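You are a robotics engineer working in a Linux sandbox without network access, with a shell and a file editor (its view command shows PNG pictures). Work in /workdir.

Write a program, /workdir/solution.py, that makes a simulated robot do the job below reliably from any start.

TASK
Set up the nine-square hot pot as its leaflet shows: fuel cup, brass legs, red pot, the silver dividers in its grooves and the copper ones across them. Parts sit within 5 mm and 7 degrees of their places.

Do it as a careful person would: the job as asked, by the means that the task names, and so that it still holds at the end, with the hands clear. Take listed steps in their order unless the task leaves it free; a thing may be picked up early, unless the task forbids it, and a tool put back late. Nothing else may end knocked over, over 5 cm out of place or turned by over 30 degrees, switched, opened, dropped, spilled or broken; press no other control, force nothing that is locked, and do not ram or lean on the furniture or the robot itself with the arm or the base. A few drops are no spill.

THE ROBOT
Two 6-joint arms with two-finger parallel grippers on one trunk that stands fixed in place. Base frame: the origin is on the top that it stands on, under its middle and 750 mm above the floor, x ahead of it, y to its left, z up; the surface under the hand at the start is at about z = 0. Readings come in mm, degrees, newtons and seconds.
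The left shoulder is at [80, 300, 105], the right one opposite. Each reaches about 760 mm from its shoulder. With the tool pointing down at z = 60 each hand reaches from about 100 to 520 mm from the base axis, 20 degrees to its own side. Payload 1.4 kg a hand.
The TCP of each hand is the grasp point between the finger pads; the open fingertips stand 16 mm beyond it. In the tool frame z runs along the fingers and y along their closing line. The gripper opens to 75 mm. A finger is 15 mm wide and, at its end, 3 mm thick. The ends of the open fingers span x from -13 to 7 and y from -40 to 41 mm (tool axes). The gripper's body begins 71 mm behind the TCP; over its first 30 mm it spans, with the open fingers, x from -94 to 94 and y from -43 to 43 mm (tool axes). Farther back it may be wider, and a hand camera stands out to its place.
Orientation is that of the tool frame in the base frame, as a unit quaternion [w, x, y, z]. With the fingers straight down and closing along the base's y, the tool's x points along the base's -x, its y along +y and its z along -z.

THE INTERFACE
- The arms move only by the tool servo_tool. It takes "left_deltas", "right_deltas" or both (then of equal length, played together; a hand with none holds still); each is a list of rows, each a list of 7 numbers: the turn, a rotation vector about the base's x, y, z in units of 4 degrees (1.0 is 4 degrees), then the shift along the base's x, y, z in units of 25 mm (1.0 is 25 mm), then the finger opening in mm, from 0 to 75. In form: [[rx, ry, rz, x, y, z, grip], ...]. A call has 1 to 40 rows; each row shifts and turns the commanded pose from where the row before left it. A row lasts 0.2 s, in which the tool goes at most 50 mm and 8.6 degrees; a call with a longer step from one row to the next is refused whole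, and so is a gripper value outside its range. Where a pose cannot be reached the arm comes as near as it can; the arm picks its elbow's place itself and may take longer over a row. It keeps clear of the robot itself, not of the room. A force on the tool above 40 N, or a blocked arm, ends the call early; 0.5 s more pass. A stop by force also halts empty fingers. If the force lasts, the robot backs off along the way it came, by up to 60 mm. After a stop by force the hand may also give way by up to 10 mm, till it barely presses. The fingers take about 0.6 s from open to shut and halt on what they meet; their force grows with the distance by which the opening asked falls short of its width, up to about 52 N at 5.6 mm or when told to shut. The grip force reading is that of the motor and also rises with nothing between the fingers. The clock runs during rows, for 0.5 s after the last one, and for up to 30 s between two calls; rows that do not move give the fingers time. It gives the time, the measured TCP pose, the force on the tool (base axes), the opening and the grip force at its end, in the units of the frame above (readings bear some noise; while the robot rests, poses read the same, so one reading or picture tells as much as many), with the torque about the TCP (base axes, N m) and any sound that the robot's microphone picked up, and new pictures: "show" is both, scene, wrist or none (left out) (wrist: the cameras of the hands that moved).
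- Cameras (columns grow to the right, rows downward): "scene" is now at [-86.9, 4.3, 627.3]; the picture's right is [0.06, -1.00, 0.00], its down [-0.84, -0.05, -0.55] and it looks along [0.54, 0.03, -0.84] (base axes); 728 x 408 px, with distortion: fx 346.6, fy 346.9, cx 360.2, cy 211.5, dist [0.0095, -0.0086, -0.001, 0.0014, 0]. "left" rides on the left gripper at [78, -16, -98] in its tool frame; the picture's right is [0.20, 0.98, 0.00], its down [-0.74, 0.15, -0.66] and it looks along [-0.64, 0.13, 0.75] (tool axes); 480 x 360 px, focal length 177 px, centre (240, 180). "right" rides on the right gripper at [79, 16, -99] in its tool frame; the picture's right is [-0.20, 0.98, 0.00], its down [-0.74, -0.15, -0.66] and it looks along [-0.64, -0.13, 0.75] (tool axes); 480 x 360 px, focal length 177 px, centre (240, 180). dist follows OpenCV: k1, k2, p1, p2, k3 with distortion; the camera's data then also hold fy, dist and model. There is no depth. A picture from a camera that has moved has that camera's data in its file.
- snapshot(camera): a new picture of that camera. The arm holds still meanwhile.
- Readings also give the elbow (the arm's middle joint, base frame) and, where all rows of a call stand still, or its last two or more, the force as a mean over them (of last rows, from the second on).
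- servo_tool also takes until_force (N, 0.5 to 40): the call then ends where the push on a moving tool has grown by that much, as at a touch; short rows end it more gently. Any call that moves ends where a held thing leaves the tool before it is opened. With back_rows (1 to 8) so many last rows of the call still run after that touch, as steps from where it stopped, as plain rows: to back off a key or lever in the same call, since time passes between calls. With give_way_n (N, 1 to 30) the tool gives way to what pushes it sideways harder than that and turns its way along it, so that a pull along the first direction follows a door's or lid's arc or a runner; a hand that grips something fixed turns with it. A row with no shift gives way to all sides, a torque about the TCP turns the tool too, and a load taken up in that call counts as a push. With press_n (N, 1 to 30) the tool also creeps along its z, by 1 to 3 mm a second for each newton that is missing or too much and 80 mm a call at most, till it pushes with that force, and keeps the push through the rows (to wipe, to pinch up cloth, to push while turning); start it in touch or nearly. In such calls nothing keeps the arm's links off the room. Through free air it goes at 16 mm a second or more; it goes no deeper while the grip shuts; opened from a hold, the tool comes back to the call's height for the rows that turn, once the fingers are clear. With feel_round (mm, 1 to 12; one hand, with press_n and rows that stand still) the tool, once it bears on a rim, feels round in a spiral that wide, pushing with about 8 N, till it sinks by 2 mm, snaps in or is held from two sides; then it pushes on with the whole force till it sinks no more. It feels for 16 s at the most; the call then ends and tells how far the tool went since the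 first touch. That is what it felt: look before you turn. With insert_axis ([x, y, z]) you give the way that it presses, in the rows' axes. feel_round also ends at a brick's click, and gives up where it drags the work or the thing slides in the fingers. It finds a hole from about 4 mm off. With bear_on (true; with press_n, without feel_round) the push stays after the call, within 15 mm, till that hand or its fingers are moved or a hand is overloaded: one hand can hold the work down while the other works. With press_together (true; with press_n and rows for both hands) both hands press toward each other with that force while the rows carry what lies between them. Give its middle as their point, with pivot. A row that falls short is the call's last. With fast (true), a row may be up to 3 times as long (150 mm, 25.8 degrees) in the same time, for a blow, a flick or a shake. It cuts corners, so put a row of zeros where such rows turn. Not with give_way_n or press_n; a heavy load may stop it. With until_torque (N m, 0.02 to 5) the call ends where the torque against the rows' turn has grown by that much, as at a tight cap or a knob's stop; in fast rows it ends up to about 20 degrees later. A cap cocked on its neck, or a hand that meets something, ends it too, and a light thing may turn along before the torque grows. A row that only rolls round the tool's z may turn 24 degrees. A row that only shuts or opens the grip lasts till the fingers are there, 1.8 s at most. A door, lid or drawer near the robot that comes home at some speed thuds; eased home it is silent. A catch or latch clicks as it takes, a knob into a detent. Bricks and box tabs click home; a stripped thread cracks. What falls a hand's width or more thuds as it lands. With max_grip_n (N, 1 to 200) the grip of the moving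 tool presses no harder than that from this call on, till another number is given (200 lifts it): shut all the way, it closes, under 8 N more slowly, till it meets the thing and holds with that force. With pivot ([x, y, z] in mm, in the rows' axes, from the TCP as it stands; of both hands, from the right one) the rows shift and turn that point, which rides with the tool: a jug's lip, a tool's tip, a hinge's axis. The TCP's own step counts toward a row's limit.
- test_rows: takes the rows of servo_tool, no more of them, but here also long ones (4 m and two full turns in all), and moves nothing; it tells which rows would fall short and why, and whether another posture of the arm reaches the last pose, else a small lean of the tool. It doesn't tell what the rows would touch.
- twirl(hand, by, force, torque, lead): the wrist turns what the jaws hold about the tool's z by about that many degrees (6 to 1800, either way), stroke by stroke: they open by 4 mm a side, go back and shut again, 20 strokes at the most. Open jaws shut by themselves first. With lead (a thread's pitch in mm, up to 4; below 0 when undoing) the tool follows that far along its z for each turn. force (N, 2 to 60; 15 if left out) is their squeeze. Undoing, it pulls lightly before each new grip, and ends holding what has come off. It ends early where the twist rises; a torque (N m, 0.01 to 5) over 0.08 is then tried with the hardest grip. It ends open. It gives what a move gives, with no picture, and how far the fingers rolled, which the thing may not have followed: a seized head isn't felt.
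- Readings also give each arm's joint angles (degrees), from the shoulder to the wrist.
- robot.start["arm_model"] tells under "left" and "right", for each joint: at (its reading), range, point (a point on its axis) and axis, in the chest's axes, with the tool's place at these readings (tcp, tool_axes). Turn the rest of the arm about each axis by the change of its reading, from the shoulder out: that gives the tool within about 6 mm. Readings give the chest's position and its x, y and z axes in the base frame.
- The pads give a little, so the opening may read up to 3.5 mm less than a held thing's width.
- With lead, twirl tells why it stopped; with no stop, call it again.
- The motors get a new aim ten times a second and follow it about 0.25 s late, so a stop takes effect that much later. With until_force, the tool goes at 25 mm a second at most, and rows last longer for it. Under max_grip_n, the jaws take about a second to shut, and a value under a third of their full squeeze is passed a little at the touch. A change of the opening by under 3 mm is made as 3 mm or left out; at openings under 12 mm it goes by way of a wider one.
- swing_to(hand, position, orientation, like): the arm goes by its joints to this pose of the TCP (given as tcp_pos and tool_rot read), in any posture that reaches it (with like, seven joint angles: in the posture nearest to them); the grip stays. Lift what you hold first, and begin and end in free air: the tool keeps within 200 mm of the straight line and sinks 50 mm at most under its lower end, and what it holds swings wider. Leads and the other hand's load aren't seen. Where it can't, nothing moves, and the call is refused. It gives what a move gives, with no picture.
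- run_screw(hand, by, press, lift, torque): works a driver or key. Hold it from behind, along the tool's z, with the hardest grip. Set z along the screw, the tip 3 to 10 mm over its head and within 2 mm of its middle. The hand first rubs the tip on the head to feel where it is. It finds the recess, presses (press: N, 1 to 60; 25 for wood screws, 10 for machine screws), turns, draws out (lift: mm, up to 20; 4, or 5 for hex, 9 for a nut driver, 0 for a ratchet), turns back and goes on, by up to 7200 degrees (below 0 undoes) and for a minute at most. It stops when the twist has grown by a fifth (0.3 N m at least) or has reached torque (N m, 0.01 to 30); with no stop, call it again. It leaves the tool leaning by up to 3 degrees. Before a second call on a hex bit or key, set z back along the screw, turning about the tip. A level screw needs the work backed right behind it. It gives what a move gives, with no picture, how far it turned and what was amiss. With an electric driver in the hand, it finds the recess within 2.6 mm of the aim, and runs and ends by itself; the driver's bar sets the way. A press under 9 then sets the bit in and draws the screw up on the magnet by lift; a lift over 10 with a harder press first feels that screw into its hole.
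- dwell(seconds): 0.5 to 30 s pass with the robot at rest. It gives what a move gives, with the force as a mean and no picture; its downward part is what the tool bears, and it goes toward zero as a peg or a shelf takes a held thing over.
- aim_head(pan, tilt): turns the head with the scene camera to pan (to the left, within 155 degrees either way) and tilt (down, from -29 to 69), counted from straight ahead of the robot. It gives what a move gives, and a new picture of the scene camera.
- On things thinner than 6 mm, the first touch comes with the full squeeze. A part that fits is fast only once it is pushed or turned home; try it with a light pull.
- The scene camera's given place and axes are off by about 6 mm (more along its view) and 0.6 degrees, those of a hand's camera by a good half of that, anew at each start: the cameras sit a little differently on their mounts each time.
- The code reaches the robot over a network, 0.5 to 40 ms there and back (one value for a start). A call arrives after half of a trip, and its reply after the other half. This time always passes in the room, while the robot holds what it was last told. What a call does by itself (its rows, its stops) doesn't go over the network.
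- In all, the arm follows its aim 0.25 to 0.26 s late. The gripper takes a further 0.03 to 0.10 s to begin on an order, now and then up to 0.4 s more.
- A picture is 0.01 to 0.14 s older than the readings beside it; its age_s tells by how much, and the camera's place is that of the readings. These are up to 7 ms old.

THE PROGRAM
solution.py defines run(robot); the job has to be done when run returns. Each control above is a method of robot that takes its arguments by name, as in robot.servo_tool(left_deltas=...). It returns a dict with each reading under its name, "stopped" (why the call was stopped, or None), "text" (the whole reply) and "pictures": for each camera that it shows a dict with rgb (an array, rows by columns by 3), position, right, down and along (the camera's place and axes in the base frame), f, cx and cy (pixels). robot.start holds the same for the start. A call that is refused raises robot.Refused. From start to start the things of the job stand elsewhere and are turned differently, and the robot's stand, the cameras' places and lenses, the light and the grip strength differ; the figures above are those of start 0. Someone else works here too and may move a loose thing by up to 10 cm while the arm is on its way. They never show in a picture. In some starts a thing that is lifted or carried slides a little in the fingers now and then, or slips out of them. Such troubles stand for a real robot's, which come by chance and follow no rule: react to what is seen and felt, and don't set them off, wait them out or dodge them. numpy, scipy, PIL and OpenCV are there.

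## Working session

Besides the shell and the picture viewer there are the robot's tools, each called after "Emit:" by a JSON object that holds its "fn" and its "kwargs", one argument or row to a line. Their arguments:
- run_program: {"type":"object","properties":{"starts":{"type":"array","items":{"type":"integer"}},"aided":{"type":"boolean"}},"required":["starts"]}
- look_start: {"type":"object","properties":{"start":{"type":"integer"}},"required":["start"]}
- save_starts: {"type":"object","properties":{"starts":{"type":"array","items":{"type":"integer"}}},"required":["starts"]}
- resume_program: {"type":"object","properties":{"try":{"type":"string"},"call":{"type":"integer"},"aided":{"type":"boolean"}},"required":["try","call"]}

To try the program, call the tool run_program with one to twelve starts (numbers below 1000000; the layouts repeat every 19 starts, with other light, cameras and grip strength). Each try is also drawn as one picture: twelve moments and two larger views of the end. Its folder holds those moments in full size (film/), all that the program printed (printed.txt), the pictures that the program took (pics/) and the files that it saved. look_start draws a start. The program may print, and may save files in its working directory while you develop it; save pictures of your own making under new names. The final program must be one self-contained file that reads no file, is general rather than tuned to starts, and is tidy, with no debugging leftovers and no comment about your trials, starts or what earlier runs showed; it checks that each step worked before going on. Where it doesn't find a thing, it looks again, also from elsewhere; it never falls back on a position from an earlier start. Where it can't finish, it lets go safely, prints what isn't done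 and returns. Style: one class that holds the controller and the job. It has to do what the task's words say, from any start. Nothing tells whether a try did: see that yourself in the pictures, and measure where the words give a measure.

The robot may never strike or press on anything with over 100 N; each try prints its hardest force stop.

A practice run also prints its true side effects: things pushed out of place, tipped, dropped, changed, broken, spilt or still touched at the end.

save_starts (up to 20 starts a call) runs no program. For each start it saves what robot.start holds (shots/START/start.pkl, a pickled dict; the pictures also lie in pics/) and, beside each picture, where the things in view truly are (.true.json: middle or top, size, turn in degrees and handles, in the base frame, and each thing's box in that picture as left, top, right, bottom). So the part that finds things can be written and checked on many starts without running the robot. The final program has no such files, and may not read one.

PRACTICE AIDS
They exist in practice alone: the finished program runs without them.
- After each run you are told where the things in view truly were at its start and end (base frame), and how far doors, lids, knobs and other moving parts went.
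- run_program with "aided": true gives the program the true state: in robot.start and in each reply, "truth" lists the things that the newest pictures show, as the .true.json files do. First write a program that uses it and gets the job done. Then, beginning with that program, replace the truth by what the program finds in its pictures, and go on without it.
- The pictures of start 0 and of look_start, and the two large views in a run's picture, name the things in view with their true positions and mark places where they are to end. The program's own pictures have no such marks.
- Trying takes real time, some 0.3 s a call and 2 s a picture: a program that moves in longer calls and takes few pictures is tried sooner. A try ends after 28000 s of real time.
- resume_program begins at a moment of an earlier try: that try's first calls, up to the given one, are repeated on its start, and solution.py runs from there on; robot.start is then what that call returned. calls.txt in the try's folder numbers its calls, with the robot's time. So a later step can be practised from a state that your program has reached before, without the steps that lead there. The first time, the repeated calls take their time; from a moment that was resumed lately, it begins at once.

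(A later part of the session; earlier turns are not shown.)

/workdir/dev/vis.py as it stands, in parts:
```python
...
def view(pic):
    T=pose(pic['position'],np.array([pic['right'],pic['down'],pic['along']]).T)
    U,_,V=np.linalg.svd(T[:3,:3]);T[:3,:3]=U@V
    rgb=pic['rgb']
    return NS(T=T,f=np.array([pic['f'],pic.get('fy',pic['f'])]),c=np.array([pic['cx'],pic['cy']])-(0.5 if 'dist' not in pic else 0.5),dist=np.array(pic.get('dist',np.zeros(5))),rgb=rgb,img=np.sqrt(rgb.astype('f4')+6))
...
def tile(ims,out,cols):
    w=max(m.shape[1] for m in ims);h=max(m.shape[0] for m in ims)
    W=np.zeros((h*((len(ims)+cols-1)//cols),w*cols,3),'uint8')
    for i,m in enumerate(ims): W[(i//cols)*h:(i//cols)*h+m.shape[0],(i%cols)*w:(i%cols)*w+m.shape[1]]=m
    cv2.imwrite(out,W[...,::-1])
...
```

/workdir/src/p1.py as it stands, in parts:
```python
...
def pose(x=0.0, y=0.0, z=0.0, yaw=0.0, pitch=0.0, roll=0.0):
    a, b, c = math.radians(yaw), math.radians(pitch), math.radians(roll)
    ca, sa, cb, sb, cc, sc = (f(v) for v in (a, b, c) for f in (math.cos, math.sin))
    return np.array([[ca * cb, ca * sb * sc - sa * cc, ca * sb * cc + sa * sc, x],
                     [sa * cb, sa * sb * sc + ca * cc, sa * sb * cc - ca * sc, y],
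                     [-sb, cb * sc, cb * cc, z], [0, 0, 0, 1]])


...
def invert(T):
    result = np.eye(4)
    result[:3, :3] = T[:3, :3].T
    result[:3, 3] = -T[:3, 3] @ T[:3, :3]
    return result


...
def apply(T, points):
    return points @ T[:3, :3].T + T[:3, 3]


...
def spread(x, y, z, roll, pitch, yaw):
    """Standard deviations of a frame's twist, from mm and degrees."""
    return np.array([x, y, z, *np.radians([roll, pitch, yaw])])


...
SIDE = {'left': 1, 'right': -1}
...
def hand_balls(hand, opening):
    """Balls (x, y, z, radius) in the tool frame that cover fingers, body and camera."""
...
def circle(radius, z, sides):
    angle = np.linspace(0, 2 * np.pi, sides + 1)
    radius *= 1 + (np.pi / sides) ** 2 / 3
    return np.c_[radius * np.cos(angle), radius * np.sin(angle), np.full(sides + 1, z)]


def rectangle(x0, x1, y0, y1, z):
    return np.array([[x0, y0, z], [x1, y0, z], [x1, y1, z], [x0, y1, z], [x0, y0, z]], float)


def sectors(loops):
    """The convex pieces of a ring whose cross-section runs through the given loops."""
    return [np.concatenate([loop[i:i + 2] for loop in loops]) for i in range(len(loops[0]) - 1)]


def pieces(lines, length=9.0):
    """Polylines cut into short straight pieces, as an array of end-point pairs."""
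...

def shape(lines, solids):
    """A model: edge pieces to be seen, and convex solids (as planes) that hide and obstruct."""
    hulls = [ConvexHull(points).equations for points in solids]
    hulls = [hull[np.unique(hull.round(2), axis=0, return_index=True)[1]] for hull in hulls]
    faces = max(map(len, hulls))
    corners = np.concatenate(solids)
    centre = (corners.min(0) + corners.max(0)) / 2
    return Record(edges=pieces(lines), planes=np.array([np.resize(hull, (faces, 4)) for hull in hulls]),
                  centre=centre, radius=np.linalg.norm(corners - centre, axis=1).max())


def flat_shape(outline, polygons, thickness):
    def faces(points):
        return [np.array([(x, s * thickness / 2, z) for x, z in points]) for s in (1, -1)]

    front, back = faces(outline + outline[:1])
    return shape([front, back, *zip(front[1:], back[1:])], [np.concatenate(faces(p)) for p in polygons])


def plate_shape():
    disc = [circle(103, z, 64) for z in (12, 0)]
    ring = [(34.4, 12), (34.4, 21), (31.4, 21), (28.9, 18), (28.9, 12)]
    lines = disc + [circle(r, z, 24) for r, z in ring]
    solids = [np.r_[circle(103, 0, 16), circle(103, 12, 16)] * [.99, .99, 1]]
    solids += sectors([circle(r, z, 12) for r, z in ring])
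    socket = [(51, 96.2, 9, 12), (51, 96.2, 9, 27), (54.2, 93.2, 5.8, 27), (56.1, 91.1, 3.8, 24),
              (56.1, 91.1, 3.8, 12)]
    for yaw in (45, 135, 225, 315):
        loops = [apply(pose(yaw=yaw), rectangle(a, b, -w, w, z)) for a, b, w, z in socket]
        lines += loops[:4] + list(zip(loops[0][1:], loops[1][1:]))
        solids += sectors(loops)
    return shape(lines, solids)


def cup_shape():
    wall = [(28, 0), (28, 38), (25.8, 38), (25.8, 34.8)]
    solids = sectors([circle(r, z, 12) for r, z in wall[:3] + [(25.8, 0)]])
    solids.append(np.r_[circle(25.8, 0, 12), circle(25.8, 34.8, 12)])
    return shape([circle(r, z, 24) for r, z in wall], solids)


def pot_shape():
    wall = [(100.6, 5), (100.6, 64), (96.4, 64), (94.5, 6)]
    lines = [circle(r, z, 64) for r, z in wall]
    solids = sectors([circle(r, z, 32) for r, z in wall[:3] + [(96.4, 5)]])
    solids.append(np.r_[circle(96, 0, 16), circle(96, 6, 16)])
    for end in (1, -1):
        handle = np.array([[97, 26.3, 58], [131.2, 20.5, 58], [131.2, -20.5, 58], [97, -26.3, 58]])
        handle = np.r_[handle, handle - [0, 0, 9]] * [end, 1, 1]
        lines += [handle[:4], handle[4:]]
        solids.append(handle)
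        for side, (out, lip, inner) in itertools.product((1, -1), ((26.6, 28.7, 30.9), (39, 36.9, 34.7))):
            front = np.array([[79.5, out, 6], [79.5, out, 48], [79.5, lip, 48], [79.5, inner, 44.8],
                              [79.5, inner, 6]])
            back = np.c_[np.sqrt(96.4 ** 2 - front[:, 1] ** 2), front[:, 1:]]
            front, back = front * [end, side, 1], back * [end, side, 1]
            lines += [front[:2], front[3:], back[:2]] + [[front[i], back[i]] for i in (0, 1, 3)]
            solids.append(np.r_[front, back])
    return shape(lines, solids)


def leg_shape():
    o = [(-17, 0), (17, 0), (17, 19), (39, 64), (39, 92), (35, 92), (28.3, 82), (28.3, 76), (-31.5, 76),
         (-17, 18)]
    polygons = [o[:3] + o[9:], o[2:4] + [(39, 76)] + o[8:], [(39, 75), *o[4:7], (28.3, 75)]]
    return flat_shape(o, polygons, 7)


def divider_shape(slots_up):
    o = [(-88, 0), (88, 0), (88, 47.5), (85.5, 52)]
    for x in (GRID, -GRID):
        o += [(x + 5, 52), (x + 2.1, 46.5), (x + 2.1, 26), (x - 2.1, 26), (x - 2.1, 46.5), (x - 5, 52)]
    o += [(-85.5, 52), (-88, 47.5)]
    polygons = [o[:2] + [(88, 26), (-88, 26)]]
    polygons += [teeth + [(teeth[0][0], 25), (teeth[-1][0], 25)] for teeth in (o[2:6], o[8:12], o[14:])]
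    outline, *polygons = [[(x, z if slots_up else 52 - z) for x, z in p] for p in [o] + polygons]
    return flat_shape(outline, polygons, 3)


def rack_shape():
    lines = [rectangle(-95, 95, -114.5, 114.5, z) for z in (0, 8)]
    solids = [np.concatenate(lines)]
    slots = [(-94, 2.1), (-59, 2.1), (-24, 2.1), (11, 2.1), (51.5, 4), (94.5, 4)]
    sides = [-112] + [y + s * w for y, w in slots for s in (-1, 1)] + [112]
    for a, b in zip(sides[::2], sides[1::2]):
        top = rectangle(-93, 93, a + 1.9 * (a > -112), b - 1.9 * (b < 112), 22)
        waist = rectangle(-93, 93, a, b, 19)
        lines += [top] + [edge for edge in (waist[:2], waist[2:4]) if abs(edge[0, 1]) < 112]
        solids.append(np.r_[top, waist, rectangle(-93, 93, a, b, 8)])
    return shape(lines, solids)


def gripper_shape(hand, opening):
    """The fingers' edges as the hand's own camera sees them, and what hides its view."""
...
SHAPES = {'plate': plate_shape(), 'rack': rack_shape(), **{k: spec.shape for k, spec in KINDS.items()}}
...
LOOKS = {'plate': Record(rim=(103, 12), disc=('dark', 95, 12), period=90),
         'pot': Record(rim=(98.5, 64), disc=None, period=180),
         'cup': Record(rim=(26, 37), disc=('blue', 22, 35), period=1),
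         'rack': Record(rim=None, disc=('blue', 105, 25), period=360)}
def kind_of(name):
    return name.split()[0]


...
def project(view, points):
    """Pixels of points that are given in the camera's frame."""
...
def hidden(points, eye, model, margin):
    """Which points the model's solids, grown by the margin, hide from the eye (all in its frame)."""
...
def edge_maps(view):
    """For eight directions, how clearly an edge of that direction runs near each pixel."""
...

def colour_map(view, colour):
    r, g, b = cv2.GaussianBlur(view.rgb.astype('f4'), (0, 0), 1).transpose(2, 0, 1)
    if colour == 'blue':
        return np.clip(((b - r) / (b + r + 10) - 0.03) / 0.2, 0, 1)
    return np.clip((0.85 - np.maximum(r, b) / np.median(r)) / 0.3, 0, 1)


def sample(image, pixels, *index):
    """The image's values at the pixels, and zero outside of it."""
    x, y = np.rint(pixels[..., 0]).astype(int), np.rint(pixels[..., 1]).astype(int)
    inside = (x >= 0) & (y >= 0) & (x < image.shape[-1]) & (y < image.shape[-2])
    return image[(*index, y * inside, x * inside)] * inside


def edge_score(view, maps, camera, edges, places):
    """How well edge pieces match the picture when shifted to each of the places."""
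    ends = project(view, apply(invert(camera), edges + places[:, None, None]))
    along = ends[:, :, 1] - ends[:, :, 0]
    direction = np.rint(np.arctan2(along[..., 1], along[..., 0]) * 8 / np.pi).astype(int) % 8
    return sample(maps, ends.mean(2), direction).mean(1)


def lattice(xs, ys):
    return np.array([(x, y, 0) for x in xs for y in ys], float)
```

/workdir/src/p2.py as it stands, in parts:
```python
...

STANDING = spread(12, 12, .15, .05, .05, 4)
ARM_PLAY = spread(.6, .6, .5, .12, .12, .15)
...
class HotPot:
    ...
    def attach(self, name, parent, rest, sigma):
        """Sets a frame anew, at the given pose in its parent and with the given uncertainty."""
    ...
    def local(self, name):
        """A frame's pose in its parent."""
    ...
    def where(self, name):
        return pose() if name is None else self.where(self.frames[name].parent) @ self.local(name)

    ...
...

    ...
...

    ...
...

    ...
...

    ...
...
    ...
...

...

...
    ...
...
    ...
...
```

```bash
            q = self.read_joints(hand) + np.degrees(self.state[frame.slot])
            back = invert(forward(hand, q))
            nudged = [difference(pose(), back @ forward(hand, q + step)) for step in np.eye(6) * 0.05]
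            result[:, frame.slot] = result[:, frame.slot] @ np.transpose(nudged) / math.radians(0.05)
        return result

    def things(self):
        return [name for name in self.frames if kind_of(name) in SHAPES]

    def read_pose(self, hand):
        w, *axis = self.reading[f'{hand}_tool_rot']
        sine = np.linalg.norm(axis) + 1e-12
        return from_twist([*self.reading[f'{hand}_tcp_pos'], *np.multiply(axis, 2 * math.atan2(sine, w) / sine)])

    def read_joints(self, hand):
        return joints(hand, self.read_pose(hand))

    def read_push(self, hand):
        """The upward force on the tool."""
        return self.reading.get(f'{hand}_mean force', self.reading[f'{hand}_ft_force'])[2]

    def read_width(self, hand):
        return self.reading[f'{hand}_gripper_width']

    def arm_errors(self, hand):
        """What is known of an arm's errors: at its base, in its joints and at its tool."""
        base = self.local(f'{hand} base') @ invert(self.frames[f'{hand} base'].rest)
        offsets = np.degrees(self.state[self.frames[f'{hand} joints'].slot])
        return base, offsets, self.local(f'{hand} sag') @ self.local(hand)

    def motors(self, hand, T):
        """The joint readings at which the tool is truly at T."""
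        base, offsets, tip = self.arm_errors(hand)
        return joints(hand, invert(base) @ T @ invert(tip)) - offsets

    def tool_at(self, hand, q):
        base, offsets, tip = self.arm_errors(hand)
        return base @ forward(hand, q + offsets) @ tip

    # ---- seeing

    def make_view(self, camera, picture):
        image = np.sqrt(picture['rgb'].astype('f4') + 6)
        smooth = cv2.blur(image, (1, 3))
        grain = np.median(np.linalg.norm(smooth[:, 1:] - smooth[:, :-1], axis=2))
        return Record(camera=camera, rgb=picture['rgb'], image=image, floor=max(0.15, 1.5 * grain),
                      focal=np.array([picture['f'], picture.get('fy', picture['f'])]),
                      centre=np.array([picture['cx'], picture['cy']]) - 0.5,
                      distortion=picture.get('dist', np.zeros(4))[:4])

    def snapshot(self, camera):
        return self.make_view(camera, self.robot.snapshot(camera=camera)['pictures'][camera])

    def aim_head(self, pan, tilt):
        self.reading = self.robot.aim_head(pan=pan, tilt=tilt)
        picture = self.reading['pictures']['scene']
        axes = [picture[key] for key in ('right', 'down', 'along')]
        self.attach('scene camera', None, from_axes(picture['position'], axes), spread(4, 4, 7, .5, .5, .5))
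        return self.make_view('scene', picture)

    def edges_of(self, name):
        """A thing's edge pieces in its own frame; the rack's include those of the parts in it."""
        parts = [part for part in self.things() if name == 'rack' == self.frames[part].parent]
        return np.concatenate([SHAPES[kind_of(name)].edges]
                              + [apply(self.local(part), SHAPES[kind_of(part)].edges) for part in parts])

    def visible(self, view, T, edges, hiders):
        """Those edge pieces of a thing at T that the camera sees past the hiders and the arms."""
        camera = self.where(f'{view.camera} camera')
        eye = camera[:3, 3]
        points = apply(T, np.tensordot([[.8, .2], [.2, .8]], edges, (1, 1)).reshape(-1, 3))
        seen = apply(invert(camera), points)
        pixels = project(view, seen)
        clear = (seen[:, 2] > 20) & (pixels > 3).all(1) & (pixels < np.array(view.rgb.shape[1::-1]) - 4).all(1)
        hiders = [(SHAPES[kind_of(name)], self.where(name), -0.3) for name in hiders]
        for hand in SIDE:
            if hand == view.camera:
                hiders.append((gripper_shape(hand, self.read_width(hand)), self.where(hand), 0.5))
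                continue
            balls = self.arm_balls(hand, self.read_joints(hand), hand_balls(hand, self.read_width(hand)))
            rays = points - eye
            along = np.clip(rays @ (balls[:, :3] - eye).T / (rays * rays).sum(1)[:, None], 0, 1)
            miss = np.linalg.norm(eye + along[..., None] * rays[:, None] - balls[:, :3], axis=2)
            clear &= (miss > balls[:, 3]).all(1)
        for model, place, margin in hiders:
            back = invert(place)
            clear[clear] = ~hidden(apply(back, points[clear]), apply(back, eye), model, margin)
        first, second = pixels.reshape(2, -1, 2)
        return edges[clear.reshape(2, -1).all(0) & (np.linalg.norm(first - second, axis=1) > 1)]

    def fit(self, view, name, edges=None):
        """Updates the filter by fitting a thing's edges to a picture; tells how well they match."""
        camera = f'{view.camera} camera'
        self.attach('lens', camera, pose(), IMAGE_JITTER)
        start, chosen = self.state.copy(), edges
        for stage, width in enumerate((14, 4, 1.5, 1.8, 1.2, 0.9, 0.7, 0.7)):
            place = self.where(name)
            if edges is None and stage in (0, 2, 4):
                chosen = self.visible(view, place, self.edges_of(name), self.things())
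            if len(chosen) < 6:
                self.state = start
                return Record(share=0.0, amount=0.0, surprise=0.0)
            T = invert(self.where('lens')) @ place
            J = adjoint(invert(place)) @ (self.sensitivity(name) - self.sensitivity('lens'))
            prior = J @ self.covariance @ J.T
            inverse, mean = np.linalg.inv(prior), J @ (start - self.state)
            if stage < 3:
                twist = self.feel_about(view, T, chosen, mean, prior, width)
            else:
                offsets, contrast, weight, slope = scan(view, T, chosen, 4)
                miss, trust = nearest_edges(offsets, contrast, view.floor, width)
                gain = trust * weight
                gain /= 0.25 * max(1.0, gain.sum() / 25)
                information = slope.T @ (slope * gain[:, None])
                twist = np.linalg.solve(information + inverse, slope.T @ (gain * miss) + inverse @ mean)
            update = self.covariance @ J.T @ inverse
            self.state = start + update @ (twist - mean)
        self.covariance = self.covariance - update @ (prior - np.linalg.inv(information + inverse)) @ update.T
        self.covariance = (self.covariance + self.covariance.T) / 2
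        matched = (trust > 0) & (np.abs(miss) < 0.8)
        return Record(share=np.average(matched, weights=weight), amount=weight.sum(),
                      surprise=math.sqrt((twist - mean) @ inverse @ (twist - mean)))

    def feel_about(self, view, T, edges, mean, prior, width):
        """Searches the likely twists, to some px either way, for the one that matches best."""
        offsets, contrast, weight, slope = scan(view, T, edges, round(2.5 * width) + 2)
        root = np.linalg.cholesky(prior)
        slope = slope @ root
        moves = slope.T @ slope / len(slope)
        if np.trace(moves) < (width / 3) ** 2:
            return np.zeros(6)
        response = contrast / (contrast + 3 * view.floor) * weight[:, None]
        blur = max(1.2, width / 3)
        response = gaussian_filter1d(response, blur) - 0.6 * gaussian_filter1d(response, 4 * blur)
        centre, cloud = np.zeros(6), np.linalg.inv(np.eye(6) / 2 + moves / width ** 2)
        mean = np.linalg.solve(root, mean)
        for _ in range(7):
            tries = self.random.multivariate_normal(centre, cloud, 1200)
            column = np.clip(np.rint((tries @ slope.T - offsets[0]) * 2).astype(int), 0, len(offsets) - 1)
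            score = response[np.arange(len(slope)), column].sum(1) * min(1, 60 / weight.sum())
            best = tries[np.argsort(0.08 * np.square(tries - mean).sum(1) - score)[:50]]
            centre, cloud = best.mean(0), 1.5 * np.cov(best.T)
        return root @ centre

    def memory(self):
        return self.state.copy(), self.covariance.copy(), dict(self.frames)

    def recall(self, memory):
        self.state, self.covariance, self.frames = memory[0].copy(), memory[1].copy(), dict(memory[2])

    def see(self, view, name, sigma=None):
        """Measures a thing in a picture, and keeps the result only if it is a good match."""
        before = self.memory()
        if sigma is not None:
            self.loosen(name, sigma)
        result = self.fit(view, name)
        if result.share >= GOOD_FIT and result.surprise < 5:
            return True
        self.recall(before)
        return False

    def search(self, view, name):
        """Looks for a thing that stands anywhere on the table."""
        looks, camera, maps = LOOKS[name], self.where(f'{view.camera} camera'), edge_maps(view)
        places = lattice(range(110, 580, 4), range(-520, 521, 4))
        score = np.zeros(len(places))
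        if looks.rim:
            rim = pieces([circle(*looks.rim, 32)], 30)
            score += 3 * np.concatenate([edge_score(view, maps, camera, rim, chunk)
                                         for chunk in np.array_split(places, 8)])
        if looks.disc:
            colour, radius, height = looks.disc
            shade = colour_map(view, colour)
            for scale, factor in ((0.4, 0.4), (0.8, 0.6), (1.6, -0.6)):
                points = circle(scale * radius, height, 12)[1:] + places[:, None]
                score += factor * sample(shade, project(view, apply(invert(camera), points))).mean(1)
        before = self.memory()
        for _ in range(3):
            centre = places[score.argmax()]
            score[np.linalg.norm(places - centre, axis=1) < 40] = -9
            self.attach(name, None, pose(*centre), STANDING)
            self.attach(name, None, self.best_turn(view, maps, name), STANDING)
            if self.see(view, name):
                return True
        self.recall(before)
        return False

    def best_turn(self, view, maps, name):
        """The turn, and the place near its present one, at which a thing matches a picture best."""
        camera, centre = self.where(f'{view.camera} camera'), self.where(name)[:3, 3]
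        reach = 4 if LOOKS[name].rim else 48
        places = centre + lattice(range(-reach, reach + 1, 4), range(-reach, reach + 1, 4))
        family = [other for other in self.things() if name in (other, self.frames[other].parent)]
        best = -9, None
        for yaw in range(0, LOOKS[name].period, 3):
            if yaw % 15 == 0:
                self.attach(name, None, pose(*centre, yaw=yaw + 6), STANDING)
                edges = self.visible(view, self.where(name), self.edges_of(name), family)
                edges = edges[::1 + len(edges) * len(places) // 100000]
            if len(edges):
                score = edge_score(view, maps, camera, apply(pose(yaw=yaw), edges), places)
                if score.max() > best[0]:
                    best = score.max(), pose(*places[score.argmax()], yaw=yaw)
        return pose(*centre) if best[1] is None else best[1]

    def stock_rack(self):
        self.attach('rack', None, pose(z=-1000), STANDING)
        for name, (x, y) in RACKED.items():
            self.attach(name, 'rack', pose(x, y, 8), spread(1.5, .3, .1, 1, .1, .2))

    # ---- planning

    def arm_balls(self, hand, q, carried):
        """Balls (x, y, z, radius) over an arm at the joint readings q, the carried ones first."""
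        base, offsets, tip = self.arm_errors(hand)
        shoulder, elbow, wrist, tool = links(hand, q + offsets)
        arm = np.r_[np.linspace(shoulder, elbow, 6), np.linspace(elbow, wrist, 6)[1:]]
        centres = apply(base, np.r_[apply(tool @ tip, carried[:, :3]), arm])
        return np.c_[centres, np.r_[carried[:, 3], [45] * 5, 58, [42] * 5]]

EOF
cat > ../dev/s1.py <<'EOF'
import sys,pickle,time
exec(open('/workdir/src/p1.py').read()+open('/workdir/src/p2.py').read())
sys.path.insert(0,'/workdir/dev')
import base,lay
np.set_printoptions(precision=2,suppress=True,linewidth=170)
for h in SIDE:
    for i in range(200):
        q=np.random.uniform(LOW+20,HIGH-20);q[0]/=2;q[1]=abs(q[1])/2;q[2]=q[2]/2+20
        assert np.allclose(forward(h,q),base.fk(h,q),atol=1e-6)
        assert np.allclose(joints(h,forward(h,q)),base.ik(h,forward(h,q)),atol=1e-4)
print({k:(len(s.edges),s.planes.shape) for k,s in SHAPES.items()})
class H(HotPot):
    def fit(s,*a,**k):
        r=super().fit(*a,**k);s.fits.append((round(r.share,2),round(r.amount),round(r.surprise,1)));return r
for n in range(19):
    st=pickle.load(open(f'/workdir/shots/{n}/start.pkl','rb'))
    R=Record(start=st,aim_head=lambda **k:st);J=H(R);v=J.aim_head(0,0);Y=lay.layout(n);t=time.time();print(n,round(v.floor,2),end=' ')
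    for name in ('plate','pot','cup','rack'):
        if name=='rack': J.stock_rack()
        J.fits=[];ok=J.search(v,name)
        if ok:
            d=difference(Y[name],J.where(name));p=LOOKS[name].period;print(name,d[:2].round(0),round((np.degrees(d[5])+p/2)%p-p/2,1),J.fits,end=' | ')
        else: print(name,'MISSING',J.fits,end=' | ')
    print(round(time.time()-t,1))
EOF
cd ../dev; python s1.py 2>&1 | sed 's/np.float64//g'
```

```text
{'plate': (472, (29, 18, 4)), 'rack': (766, (8, 8, 4)), 'cup': (96, (13, 14, 4)), 'leg': (78, (3, 7, 4)), 'pot': (444, (43, 18, 4)), 'silver': (142, (4, 8, 4)), 'copper': (142, (4, 8, 4))}
0 0.21 plate [0. 0.] -0.3 [((0.9), 185, 0.4)] | pot [ 2. -1.] -0.6 [((0.94), 121, 1.2)] | cup [ 1. -3.] 0.0 [((0.93), 24, 0.3)] | rack [-22.  -3.] 179.3 [((0.73), 315, 2.7)] | 5.2
1 0.2 plate [ 5. -3.] 0.6 [((0.85), 141, 1.7)] | pot [-2. -3.] -0.3 [((0.86), 109, 1.0)] | cup [ 2. -4.] 0.0 [((0.86), 19, 0.2)] | rack [ 3. -5.] -0.2 [((0.78), 374, 0.3)] | 5.3
2 0.15 plate [4. 1.] -0.6 [((0.89), 151, 1.1)] | pot [ 4. -1.] -1.2 [((0.9), 120, 0.9)] | cup [ 3. -4.] 0.0 [((0.94), 18, 0.2)] | rack [-7. -3.] -0.7 [((0.91), 247, 3.0)] | 4.9
3 0.21 plate [ 6. -3.] 0.0 [((0.89), 169, 0.6)] | pot [ 2. -3.] 0.3 [((0.85), 115, 1.0)] | cup [ 4. -3.] 0.0 [((0.89), 21, 0.2)] | rack [ 1. -4.] -0.3 [((0.73), 339, 0.8)] | 4.7
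4 0.17 plate [  3. -14.] 0.1 [((0.9), 146, 0.4)] | pot [ -18. -252.] 12.2 [((0.61), 98, 3.2)] | cup [ 10. -11.] 0.0 [((0.94), 18, 0.1)] | rack [-27. -13.] -0.2 [((0.72), 300, 0.9)] | 5.0
5 0.2 plate [-1.  0.] 0.0 [((0.91), 176, 2.4)] | pot [-4.  1.] 0.6 [((0.92), 114, 0.5)] | cup [-0.  1.] 0.0 [((0.94), 23, 0.3)] | rack [ 1. -0.] 0.4 [((0.89), 390, 0.8)] | 5.1
6 0.21 plate [-4.  0.] 0.3 [((0.86), 149, 0.5)] | pot [-7. -1.] -0.0 [((0.56), 112, 2.2), ((0.88), 100, 1.2)] | cup [-6. -2.] 0.0 [((0.95), 20, 0.2)] | rack [-5. -2.] -0.1 [((0.9), 374, 0.7)] | 5.6
7 0.15 plate [-6. -1.] -0.6 [((0.86), 163, 1.4)] | pot [-6. -3.] -0.8 [((0.91), 129, 2.5)] | cup [-8. -6.] 0.0 [((0.93), 21, 0.1)] | rack [-9. -6.] -1.0 [((0.85), 308, 0.6)] | 5.7
8 0.17 plate [-4. -2.] 0.5 [((0.88), 171, 1.2)] | pot [-171. -249.] 14.0 [((0.62), 114, 2.8)] | cup [-1. -0.] 0.0 [((0.96), 22, 0.1)] | rack [-3. -1.] 0.0 [((0.88), 407, 1.5)] | 5.6
9 0.2 plate [5. 9.] 0.7 [((0.91), 177, 1.0)] | pot [-1.  8.] 0.3 [((0.92), 134, 1.7)] | cup [2. 8.] 0.0 [((0.9), 23, 0.2)] | rack [5. 6.] 0.0 [((0.88), 277, 0.2)] | 5.6
10 0.15 plate [ 8. -3.] -0.2 [((0.89), 143, 0.6)] | pot [ 4. -5.] -77.3 [((0.6), 103, 2.6), ((0.78), 65, 1.4)] | cup [ 8. -6.] 0.0 [((0.93), 20, 0.2)] | rack [ 5. -6.] 0.3 [((0.86), 336, 0.7)] | 6.3
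11 0.16 plate [-6. -6.] -0.0 [((0.9), 171, 1.2)] | pot [-8. -7.] -0.6 [((0.89), 102, 1.3)] | cup [-7. -7.] 0.0 [((0.95), 21, 0.1)] | rack [-12.  -9.] -0.1 [((0.93), 342, 2.8)] | 5.8
12 0.15 plate [-1. -5.] -0.9 [((0.93), 145, 1.3)] | pot [  13. -277.] 36.3 [((0.69), 96, 3.4)] | cup [ 8. -6.] 0.0 [((0.97), 20, 0.2)] | rack [-4. -5.] -1.6 [((0.88), 299, 1.0)] | 6.1
13 0.15 plate [ 8. -4.] 0.6 [((0.84), 142, 0.6)] | pot [ 3. -4.] 0.3 [((0.85), 99, 1.0)] | cup [ 5. -5.] -0.0 [((0.87), 19, 0.1)] | rack [ 3. -5.] -0.4 [((0.82), 320, 2.7)] | 7.2
14 0.26 plate [-0.  1.] -0.6 [((0.89), 194, 1.7)] | pot [0. 0.] 0.0 [((0.88), 118, 0.9)] | cup [2. 1.] 0.0 [((0.95), 23, 0.1)] | rack [-5. -1.] -0.3 [((0.88), 423, 3.1)] | 6.1
15 0.15 plate [7. 7.] 0.3 [((0.89), 143, 2.2)] | pot [2. 5.] 0.4 [((0.91), 112, 1.4)] | cup [6. 7.] 0.0 [((0.89), 19, 0.3)] | rack [8. 5.] 0.6 [((0.9), 273, 0.3)] | 6.2
16 0.25 plate [3. 6.] 0.1 [((0.85), 175, 1.9)] | pot [1. 5.] -54.6 [((0.49), 118, 2.3), ((0.81), 87, 1.0)] | cup [3. 5.] 0.0 [((0.86), 21, 0.2)] | rack [4. 4.] 0.1 [((0.8), 390, 0.5)] | 6.3
17 0.15 plate [ 3. -1.] 0.4 [((0.86), 159, 1.1)] | pot [-2. -3.] 0.4 [((0.88), 112, 1.5)] | cup [ 1. -1.] -0.0 [((0.9), 21, 0.2)] | rack [ 2. -3.] -0.3 [((0.77), 350, 0.6)] | 6.0
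18 0.19 plate [7. 0.] 0.3 [((0.89), 151, 0.6)] | pot [3. 0.] 0.4 [((0.9), 95, 1.1)] | cup [5. 1.] 0.0 [((0.92), 19, 0.1)] | rack [ 5. -1.] -0.5 [((0.92), 319, 0.7)] | 6.4
```

```bash
cd /workdir/dev; cat > s2.py <<'EOF'
import sys,pickle,time
exec(open('/workdir/src/p1.py').read()+open('/workdir/src/p2.py').read())
sys.path.insert(0,'/workdir/dev')
import vis
ims=[]
for n in (0,1,2,4,7,10,12,14):
    st=pickle.load(open(f'/workdir/shots/{n}/start.pkl','rb'))
    rgb=st['pictures']['scene']['rgb'][70:290,150:620]
    r,g,b=cv2.GaussianBlur(rgb.astype('f4')+6,(0,0),.8).transpose(2,0,1)
    A=np.log(r/g);B=np.log(g/b)
    a0,b0=np.median(A),np.median(B);print(n,a0,b0,np.median(g))
    blue=np.clip((-A-B-.05)/.3,0,1);brass=np.clip((B-1.0*np.abs(A-.2)-.4)/.25,0,1);cop=np.clip((A-.35)/.2,0,1)
    ims+=[rgb,(np.stack([cop,brass,blue],-1)*255).astype('uint8')]
vis.tile(ims,'a.png',4)
EOF
python s2.py
```

```text
0 0.066844456 0.16334324 80.936295
1 0.048893087 0.1278821 108.319244
2 -0.016413365 0.05973563 92.95906
4 0.03272438 0.13105592 88.793884
7 0.079695135 0.15704137 94.57579
10 0.12340764 0.15586334 111.24398
12 0.0950394 0.14575163 99.73668
14 0.0454944 0.13262233 84.30167
```

View /workdir/dev/a.png

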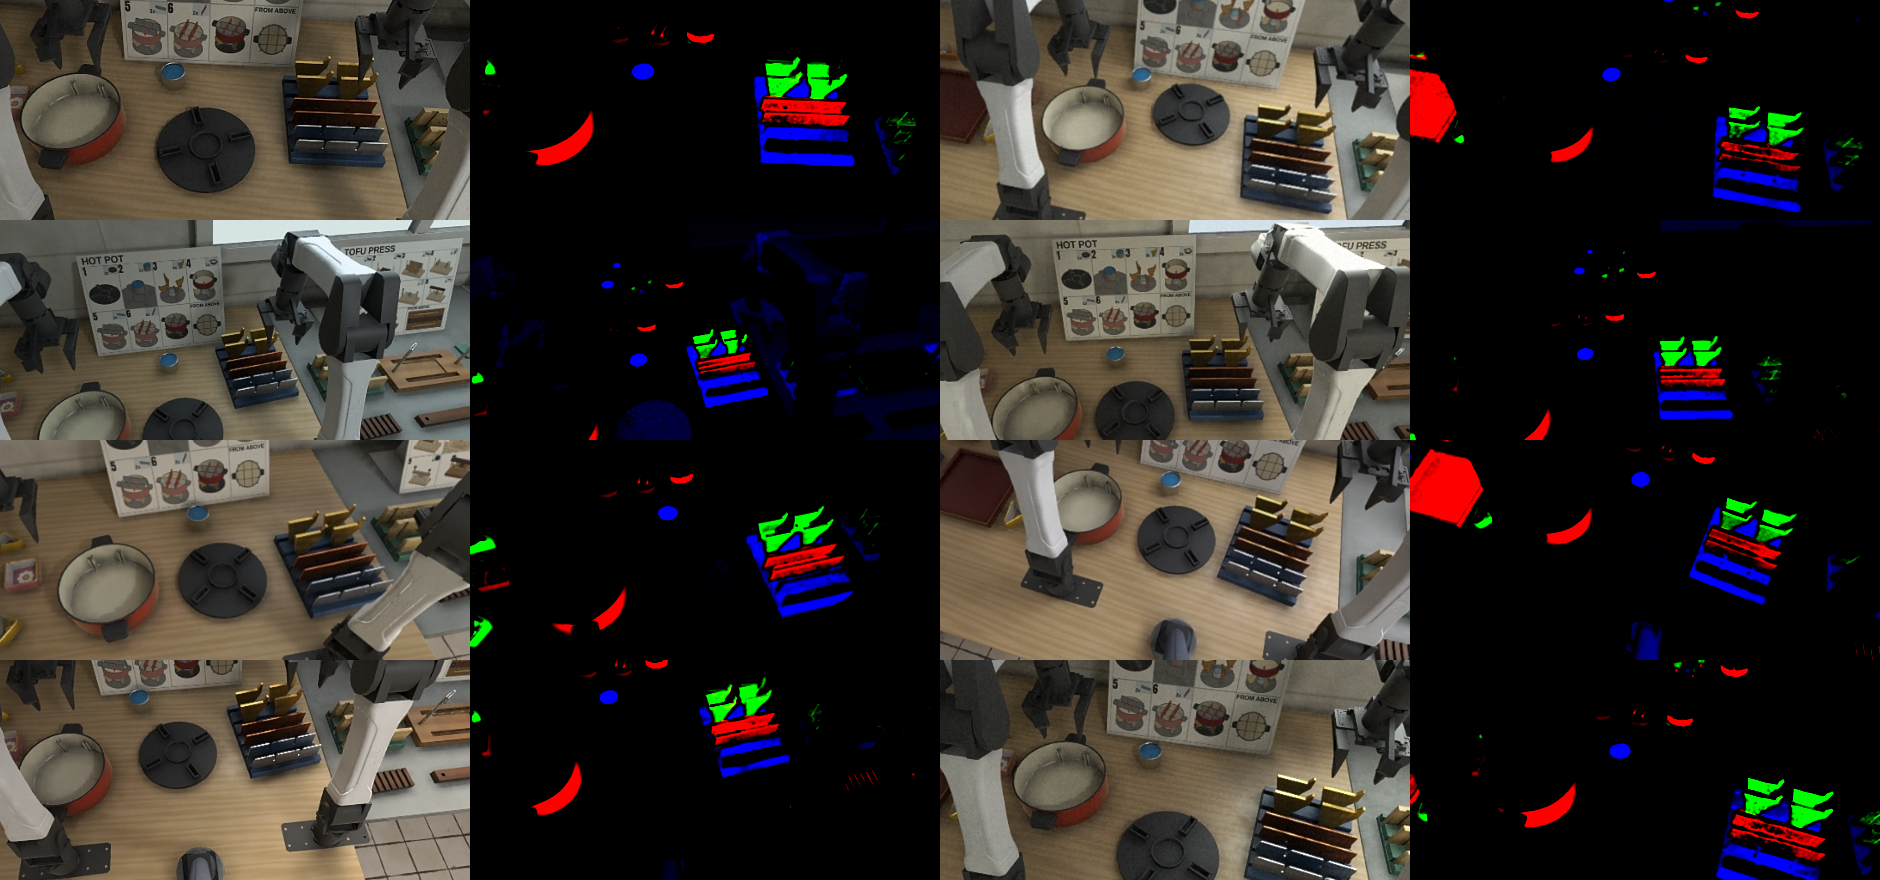

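```bash
cd /workdir/src; python - <<'EOF'
import re
a=open('p1.py').read();b=open('p2.py').read()
def rep(s,x,y):
    assert s.count(x)==1,(s.count(x),x);return s.replace(x,y)
a=rep(a,'''def shape(lines, solids):
    """A model: edge pieces to be seen, and convex solids (as planes) that hide and obstruct."""''','''def shape(lines, solids, **skin):
    """A model: edge pieces and coloured points to be seen, and convex solids that hide and obstruct."""''')
a=rep(a,"centre=centre, radius=np.linalg","skin=skin, centre=centre, radius=np.linalg")
a=rep(a,'''def flat_shape(outline, polygons, thickness):
    def faces(points):
        return [np.array([(x, s * thickness / 2, z) for x, z in points]) for s in (1, -1)]

    front, back = faces(outline + outline[:1])
    return shape([front, back, *zip(front[1:], back[1:])], [np.concatenate(faces(p)) for p in polygons])
''','''def flat_shape(outline, polygons, thickness, colour):
    def faces(points):
        return [np.array([(x, s * thickness / 2, z) for x, z in points]) for s in (1, -1)]

    front, back = faces(outline + outline[:1])
    inside = [spot for spot in itertools.product(range(-84, 85, 12), range(4, 92, 11))
              if cv2.pointPolygonTest(np.array(outline, 'f4'), spot, True) > 2.5]
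    return shape([front, back, *zip(front[1:], back[1:])], [np.concatenate(faces(p)) for p in polygons],
                 **({colour: np.concatenate(faces(inside))} if colour else {}))
''')
a=rep(a,'''        solids += sectors(loops)
    return shape(lines, solids)''','''        solids += sectors(loops)
    return shape(lines, solids, dark=np.r_[circle(45, 12, 12), circle(98, 12, 20)])''')
a=rep(a,"return shape([circle(r, z, 24) for r, z in wall], solids)","return shape([circle(r, z, 24) for r, z in wall], solids, blue=np.r_[circle(9, 35, 6), circle(20, 35, 12)])")
a=rep(a,'''            solids.append(np.r_[front, back])
    return shape(lines, solids)''','''            solids.append(np.r_[front, back])
    return shape(lines, solids, red=np.r_[circle(101, 20, 24), circle(101, 42, 24)],
                 dark=lattice((-125, -110, 110, 125), (-15, 0, 15)) + [0, 0, 58])''')
a=rep(a,"flat_shape(o, polygons, 7)","flat_shape(o, polygons, 7, 'brass')")
a=rep(a,"flat_shape(outline, polygons, 3)","flat_shape(outline, polygons, 3, None if slots_up else 'red')")
a=rep(a,'''rectangle(-93, 93, a, b, 8)])
    return shape(lines, solids)''','''rectangle(-93, 93, a, b, 8)])
    tops = lattice(range(-88, 89, 22), (-107, -85, -68, -50, -33, -15, 2, 20, 40, 62, 84, 107))
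    return shape(lines, solids, blue=tops + [0, 0, 22])''')
lat='''def lattice(xs, ys):
    return np.array([(x, y, 0) for x in xs for y in ys], float)


'''
a=rep(a,lat,'');a=rep(a,'def sectors(',lat+'def sectors(')
i=a.index('def colour_map');j=a.index('def sample(')
a=a[:i]+'''def colour_maps(rgb):
    """How much each pixel looks blue, brass, red (or copper) and dark."""
    r, g, b = cv2.GaussianBlur(rgb.astype('f4') + 6, (0, 0), 0.8).transpose(2, 0, 1)
    redder, greener = np.log(r / g), np.log(g / b)
    maps = {'blue': (-redder - greener - 0.05) / 0.3, 'red': (redder - 0.35) / 0.2,
            'brass': (greener - np.abs(redder - 0.2) - 0.4) / 0.25,
            'dark': (0.85 - np.maximum(r, b) / np.median(r)) / 0.3}
    return {colour: np.clip(values, 0, 1) for colour, values in maps.items()}


'''+a[j:]
a=rep(a,'''    return sample(maps, ends.mean(2), direction).mean(1)
''','''    return sample(maps, ends.mean(2), direction).mean(1)


def colour_score(view, camera, skin, places):
    """How well coloured points match the picture when shifted to each of the places."""
    back = invert(camera)
    scores = [sample(view.colours[colour], project(view, apply(back, points + places[:, None]))).mean(1)
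              for colour, points in skin.items() if len(points)]
    return np.mean(scores, 0) if scores else np.zeros(len(places))
''')
b=rep(b,"floor=max(0.15, 1.5 * grain),\n","floor=max(0.15, 1.5 * grain),\n                      colours=colour_maps(picture['rgb']),\n")
i=b.index('    def edges_of');j=b.index('    def fit(')
b=b[:i]+'''    def features(self, name):
        """A thing's edge pieces and coloured points; the rack's include those of the parts in it."""
        model = SHAPES[kind_of(name)]
        edges, skin = model.edges, dict(model.skin)
        for part in self.things():
            if name == 'rack' == self.frames[part].parent:
                model, T = SHAPES[kind_of(part)], self.local(part)
                edges = np.r_[edges, apply(T, model.edges)]
                for colour, points in model.skin.items():
                    skin[colour] = np.r_[skin.get(colour, points[:0]), apply(T, points)]
        return edges, skin

    def unhidden(self, view, points, hiders):
        """Which points the camera sees past the hiders and the arms, and at which pixels."""
        camera = self.where(f'{view.camera} camera')
        eye, seen = camera[:3, 3], apply(invert(camera), points)
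        pixels = project(view, seen)
        clear = (seen[:, 2] > 20) & (pixels > 3).all(1) & (pixels < np.array(view.rgb.shape[1::-1]) - 4).all(1)
        hiders = [(SHAPES[kind_of(name)], self.where(name), -0.3) for name in hiders]
        for hand in SIDE:
            if hand == view.camera:
                hiders.append((gripper_shape(hand, self.read_width(hand)), self.where(hand), 0.5))
                continue
            balls = self.arm_balls(hand, self.read_joints(hand), hand_balls(hand, self.read_width(hand)))
            rays = points - eye
            along = np.clip(rays @ (balls[:, :3] - eye).T / (rays * rays).sum(1)[:, None], 0, 1)
            miss = np.linalg.norm(eye + along[..., None] * rays[:, None] - balls[:, :3], axis=2)
            clear &= (miss > balls[:, 3]).all(1)
        for model, place, margin in hiders:
            back = invert(place)
            clear[clear] = ~hidden(apply(back, points[clear]), apply(back, eye), model, margin)
        return clear, pixels

    def visible(self, view, name, hiders):
        """Those of a thing's features that the camera should see."""
        T, (edges, skin) = self.where(name), self.features(name)
        points = np.tensordot([[.8, .2], [.2, .8]], edges, (1, 1)).reshape(-1, 3)
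        clear, pixels = self.unhidden(view, apply(T, points), hiders)
        first, second = pixels.reshape(2, -1, 2)
        edges = edges[clear.reshape(2, -1).all(0) & (np.linalg.norm(first - second, axis=1) > 1)]
        return edges, {colour: points[self.unhidden(view, apply(T, points), hiders)[0]]
                       for colour, points in skin.items()}

'''+b[j:]
b=rep(b,"chosen = self.visible(view, place, self.edges_of(name), self.things())","chosen = self.visible(view, name, self.things())[0]")
i=b.index('    def search(');j=b.index('    def stock_rack')
b=b[:i]+'''    def search(self, view, name):
        """Looks for a thing that stands anywhere on the table."""
        looks, camera, maps = LOOKS[name], self.where(f'{view.camera} camera'), edge_maps(view)
        places = lattice(range(110, 580, 4), range(-520, 521, 4))
        score = np.zeros(len(places))
        if looks.rim:
            rim = pieces([circle(*looks.rim, 32)], 30)
            score += 3 * np.concatenate([edge_score(view, maps, camera, rim, chunk)
                                         for chunk in np.array_split(places, 8)])
        if looks.disc:
            colour, radius, height = looks.disc
            for scale, factor in ((0.4, 0.4), (0.8, 0.6), (1.6, -0.6)):
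                score += factor * colour_score(view, camera, {colour: circle(scale * radius, height, 12)}, places)
        before, guesses = self.memory(), []
        for _ in range(3 if looks.rim else 1):
            centre = places[score.argmax()]
            score[np.linalg.norm(places - centre, axis=1) < 40] = -9
            guesses.append(self.best_turn(view, maps, name, centre))
        self.attach(name, None, max(guesses, key=lambda guess: guess[0])[1], STANDING)
        if self.see(view, name):
            return True
        self.recall(before)
        return False

    def best_turn(self, view, maps, name, centre):
        """The pose near a place at which a thing matches a picture best, with its score."""
        camera = self.where(f'{view.camera} camera')
        steps = range(-4, 5, 2) if LOOKS[name].rim else range(-48, 49, 4)
        places = centre + lattice(steps, steps)
        family = [other for other in self.things() if self.frames[other].parent == name] + [name]
        best = -9, pose(*centre)
        for yaw in range(0, LOOKS[name].period, 3):
            if yaw % 15 == 0:
                self.attach(name, None, pose(*centre, yaw=yaw + 6), STANDING)
                edges, skin = self.visible(view, name, family)
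                edges = edges[::1 + len(edges) * len(places) // 80000]
            if len(edges):
                turned = {colour: apply(pose(yaw=yaw), points) for colour, points in skin.items()}
                score = (3 * edge_score(view, maps, camera, apply(pose(yaw=yaw), edges), places)
                         + colour_score(view, camera, turned, places))
                if score.max() > best[0]:
                    best = score.max(), pose(*places[score.argmax()], yaw=yaw)
        return best

'''+b[j:]
b=rep(b,"STANDING = spread(12, 12, .15, .05, .05, 4)","STANDING = spread(40, 40, .15, .05, .05, 6)")
b=rep(b,"enumerate((14, 4, 1.5, 1.8, 1.2, 0.9, 0.7, 0.7))","enumerate((reach, min(reach, 4), 1.5, 1.8, 1.2, 0.9, 0.7, 0.7))")
b=rep(b,"def fit(self, view, name, edges=None):","def fit(self, view, name, reach=14, edges=None):")
b=rep(b,"def see(self, view, name, sigma=None):","def see(self, view, name, sigma=None, reach=14):")
b=rep(b,"result = self.fit(view, name)","result = self.fit(view, name, reach)")
b=rep(b,"        if self.see(view, name):\n            return True\n        self.recall","        if self.see(view, name, reach=2):\n            return True\n        self.recall")
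open('p1.py','w').write(a);open('p2.py','w').write(b)
EOF
cd ../dev; python s1.py 2>&1 | sed 's/np.float64//g'
```

```text
{'plate': (472, (29, 18, 4)), 'rack': (766, (8, 8, 4)), 'cup': (96, (13, 14, 4)), 'leg': (78, (3, 7, 4)), 'pot': (444, (43, 18, 4)), 'silver': (142, (4, 8, 4)), 'copper': (142, (4, 8, 4))}
0 0.21 plate [ 1. -0.] -0.3 [((0.9), 185, 0.3)] | pot [ 2. -2.] -0.7 [((0.93), 123, 1.2)] | cup [ 2. -5.] 0.0 [((0.93), 24, 0.2)] | rack [-37.  -5.] -0.6 [((0.72), 395, 0.4)] | 7.4
1 0.2 plate [ 8. -3.] 0.6 [((0.85), 141, 1.5)] | pot [ 0. -4.] -0.5 [((0.87), 109, 0.9)] | cup [ 4. -3.] 0.0 [((0.87), 19, 0.1)] | rack [ 5. -5.] -0.2 [((0.78), 374, 0.3)] | 7.2
2 0.15 plate [6. 0.] -0.6 [((0.89), 151, 1.0)] | pot [ 5. -2.] -1.2 [((0.9), 120, 0.9)] | cup [ 4. -5.] 0.0 [((0.94), 18, 0.1)] | rack [-0. -3.] -0.4 [((0.91), 245, 0.4)] | 7.0
3 0.21 plate [ 7. -3.] 0.0 [((0.89), 169, 0.5)] | pot [ 3. -4.] 0.3 [((0.86), 115, 1.0)] | cup [ 5. -3.] 0.0 [((0.9), 21, 0.1)] | rack [ 2. -4.] -0.2 [((0.73), 338, 0.8)] | 7.0
4 0.17 plate [  3. -14.] 0.1 [((0.9), 146, 0.4)] | pot [  1. -14.] 0.4 [((0.92), 115, 0.6)] | cup [  4. -14.] -0.0 [((0.94), 19, 0.1)] | rack [  5. -14.] 0.1 [((0.88), 286, 0.6)] | 7.0
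5 0.2 plate [2. 0.] -0.0 [((0.9), 176, 2.2)] | pot [-1.  0.] 0.5 [((0.93), 117, 0.5)] | cup [3. 1.] 0.0 [((0.9), 23, 0.1)] | rack [3. 0.] 0.4 [((0.88), 390, 0.7)] | 7.2
6 0.21 plate [-3. -0.] 0.3 [((0.86), 149, 0.4)] | pot [-6. -2.] -0.1 [((0.88), 100, 1.2)] | cup [-4. -3.] 0.0 [((0.95), 20, 0.1)] | rack [-5. -3.] -0.1 [((0.9), 374, 0.7)] | 7.3
7 0.15 plate [-6. -0.] -0.7 [((0.87), 163, 1.4)] | pot [-7. -5.] -0.9 [((0.9), 129, 2.5)] | cup [-9. -8.] 0.0 [((0.92), 21, 0.1)] | rack [-10.  -8.] -1.0 [((0.86), 310, 0.6)] | 7.0
8 0.17 plate [-3. -2.] 0.5 [((0.88), 171, 1.1)] | pot [-5.  1.] 0.5 [((0.89), 97, 0.7)] | cup [-1. -0.] 0.0 [((0.96), 22, 0.2)] | rack [-1. -0.] 0.0 [((0.9), 410, 0.5)] | 7.2
9 0.2 plate [6. 9.] 0.7 [((0.91), 177, 1.0)] | pot [-1.  6.] 0.2 [((0.92), 134, 1.7)] | cup [2. 7.] 0.0 [((0.9), 23, 0.1)] | rack [4. 5.] -0.1 [((0.89), 275, 0.2)] | 6.9
10 0.15 plate [ 9. -4.] -0.3 [((0.9), 143, 0.5)] | pot [ 6. -3.] -0.5 [((0.86), 79, 0.7)] | cup [ 9. -5.] 0.0 [((0.93), 20, 0.2)] | rack [ 4. -5.] 0.1 [((0.85), 336, 0.7)] | 7.0
11 0.16 plate [-4. -5.] -0.0 [((0.9), 170, 1.0)] | pot [-8. -7.] -0.9 [((0.89), 105, 1.3)] | cup [-6. -8.] 0.0 [((0.95), 21, 0.1)] | rack [-43.  -7.] -0.1 [((0.77), 374, 0.2)] | 7.3
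12 0.15 plate [ 2. -5.] -0.9 [((0.93), 145, 1.1)] | pot [ 2. -7.] -1.5 [((0.88), 98, 1.3)] | cup [  2. -10.] 0.0 [((0.96), 20, 0.1)] | rack [-4. -8.] -1.0 [((0.9), 301, 0.2)] | 6.8
13 0.15 plate [ 9. -3.] 0.6 [((0.85), 142, 0.4)] | pot [ 3. -4.] 0.3 [((0.85), 99, 1.0)] | cup [ 5. -5.] -0.0 [((0.84), 19, 0.1)] | rack [ 7. -4.] -0.2 [((0.81), 320, 1.2)] | 6.3
14 0.26 plate [2. 1.] -0.6 [((0.9), 194, 1.6)] | pot [2. 0.] -0.1 [((0.89), 118, 0.9)] | cup [3. 0.] 0.0 [((0.95), 23, 0.1)] | rack [ 2. -1.] -0.2 [((0.89), 423, 0.3)] | 6.5
15 0.15 plate [11.  7.] 0.3 [((0.9), 143, 2.1)] | pot [5. 3.] 0.3 [((0.9), 112, 1.3)] | cup [9. 4.] 0.0 [((0.89), 19, 0.1)] | rack [11.  3.] 0.4 [((0.9), 273, 0.6)] | 6.4
16 0.25 plate [5. 6.] 0.1 [((0.84), 174, 1.8)] | pot [2. 3.] -0.4 [((0.88), 97, 0.9)] | cup [3. 3.] 0.0 [((0.89), 21, 0.1)] | rack [6. 3.] 0.1 [((0.78), 401, 0.5)] | 6.5
17 0.15 plate [ 5. -0.] 0.4 [((0.85), 159, 0.9)] | pot [-1. -4.] 0.3 [((0.87), 113, 1.5)] | cup [ 2. -3.] -0.0 [((0.9), 21, 0.1)] | rack [ 3. -5.] -0.3 [((0.77), 350, 0.4)] | 6.7
18 0.19 plate [7. 0.] 0.4 [((0.89), 151, 0.3)] | pot [ 2. -0.] 0.4 [((0.9), 95, 1.0)] | cup [ 5. -0.] 0.0 [((0.93), 19, 0.1)] | rack [ 5. -1.] -0.4 [((0.92), 319, 0.6)] | 6.7
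```

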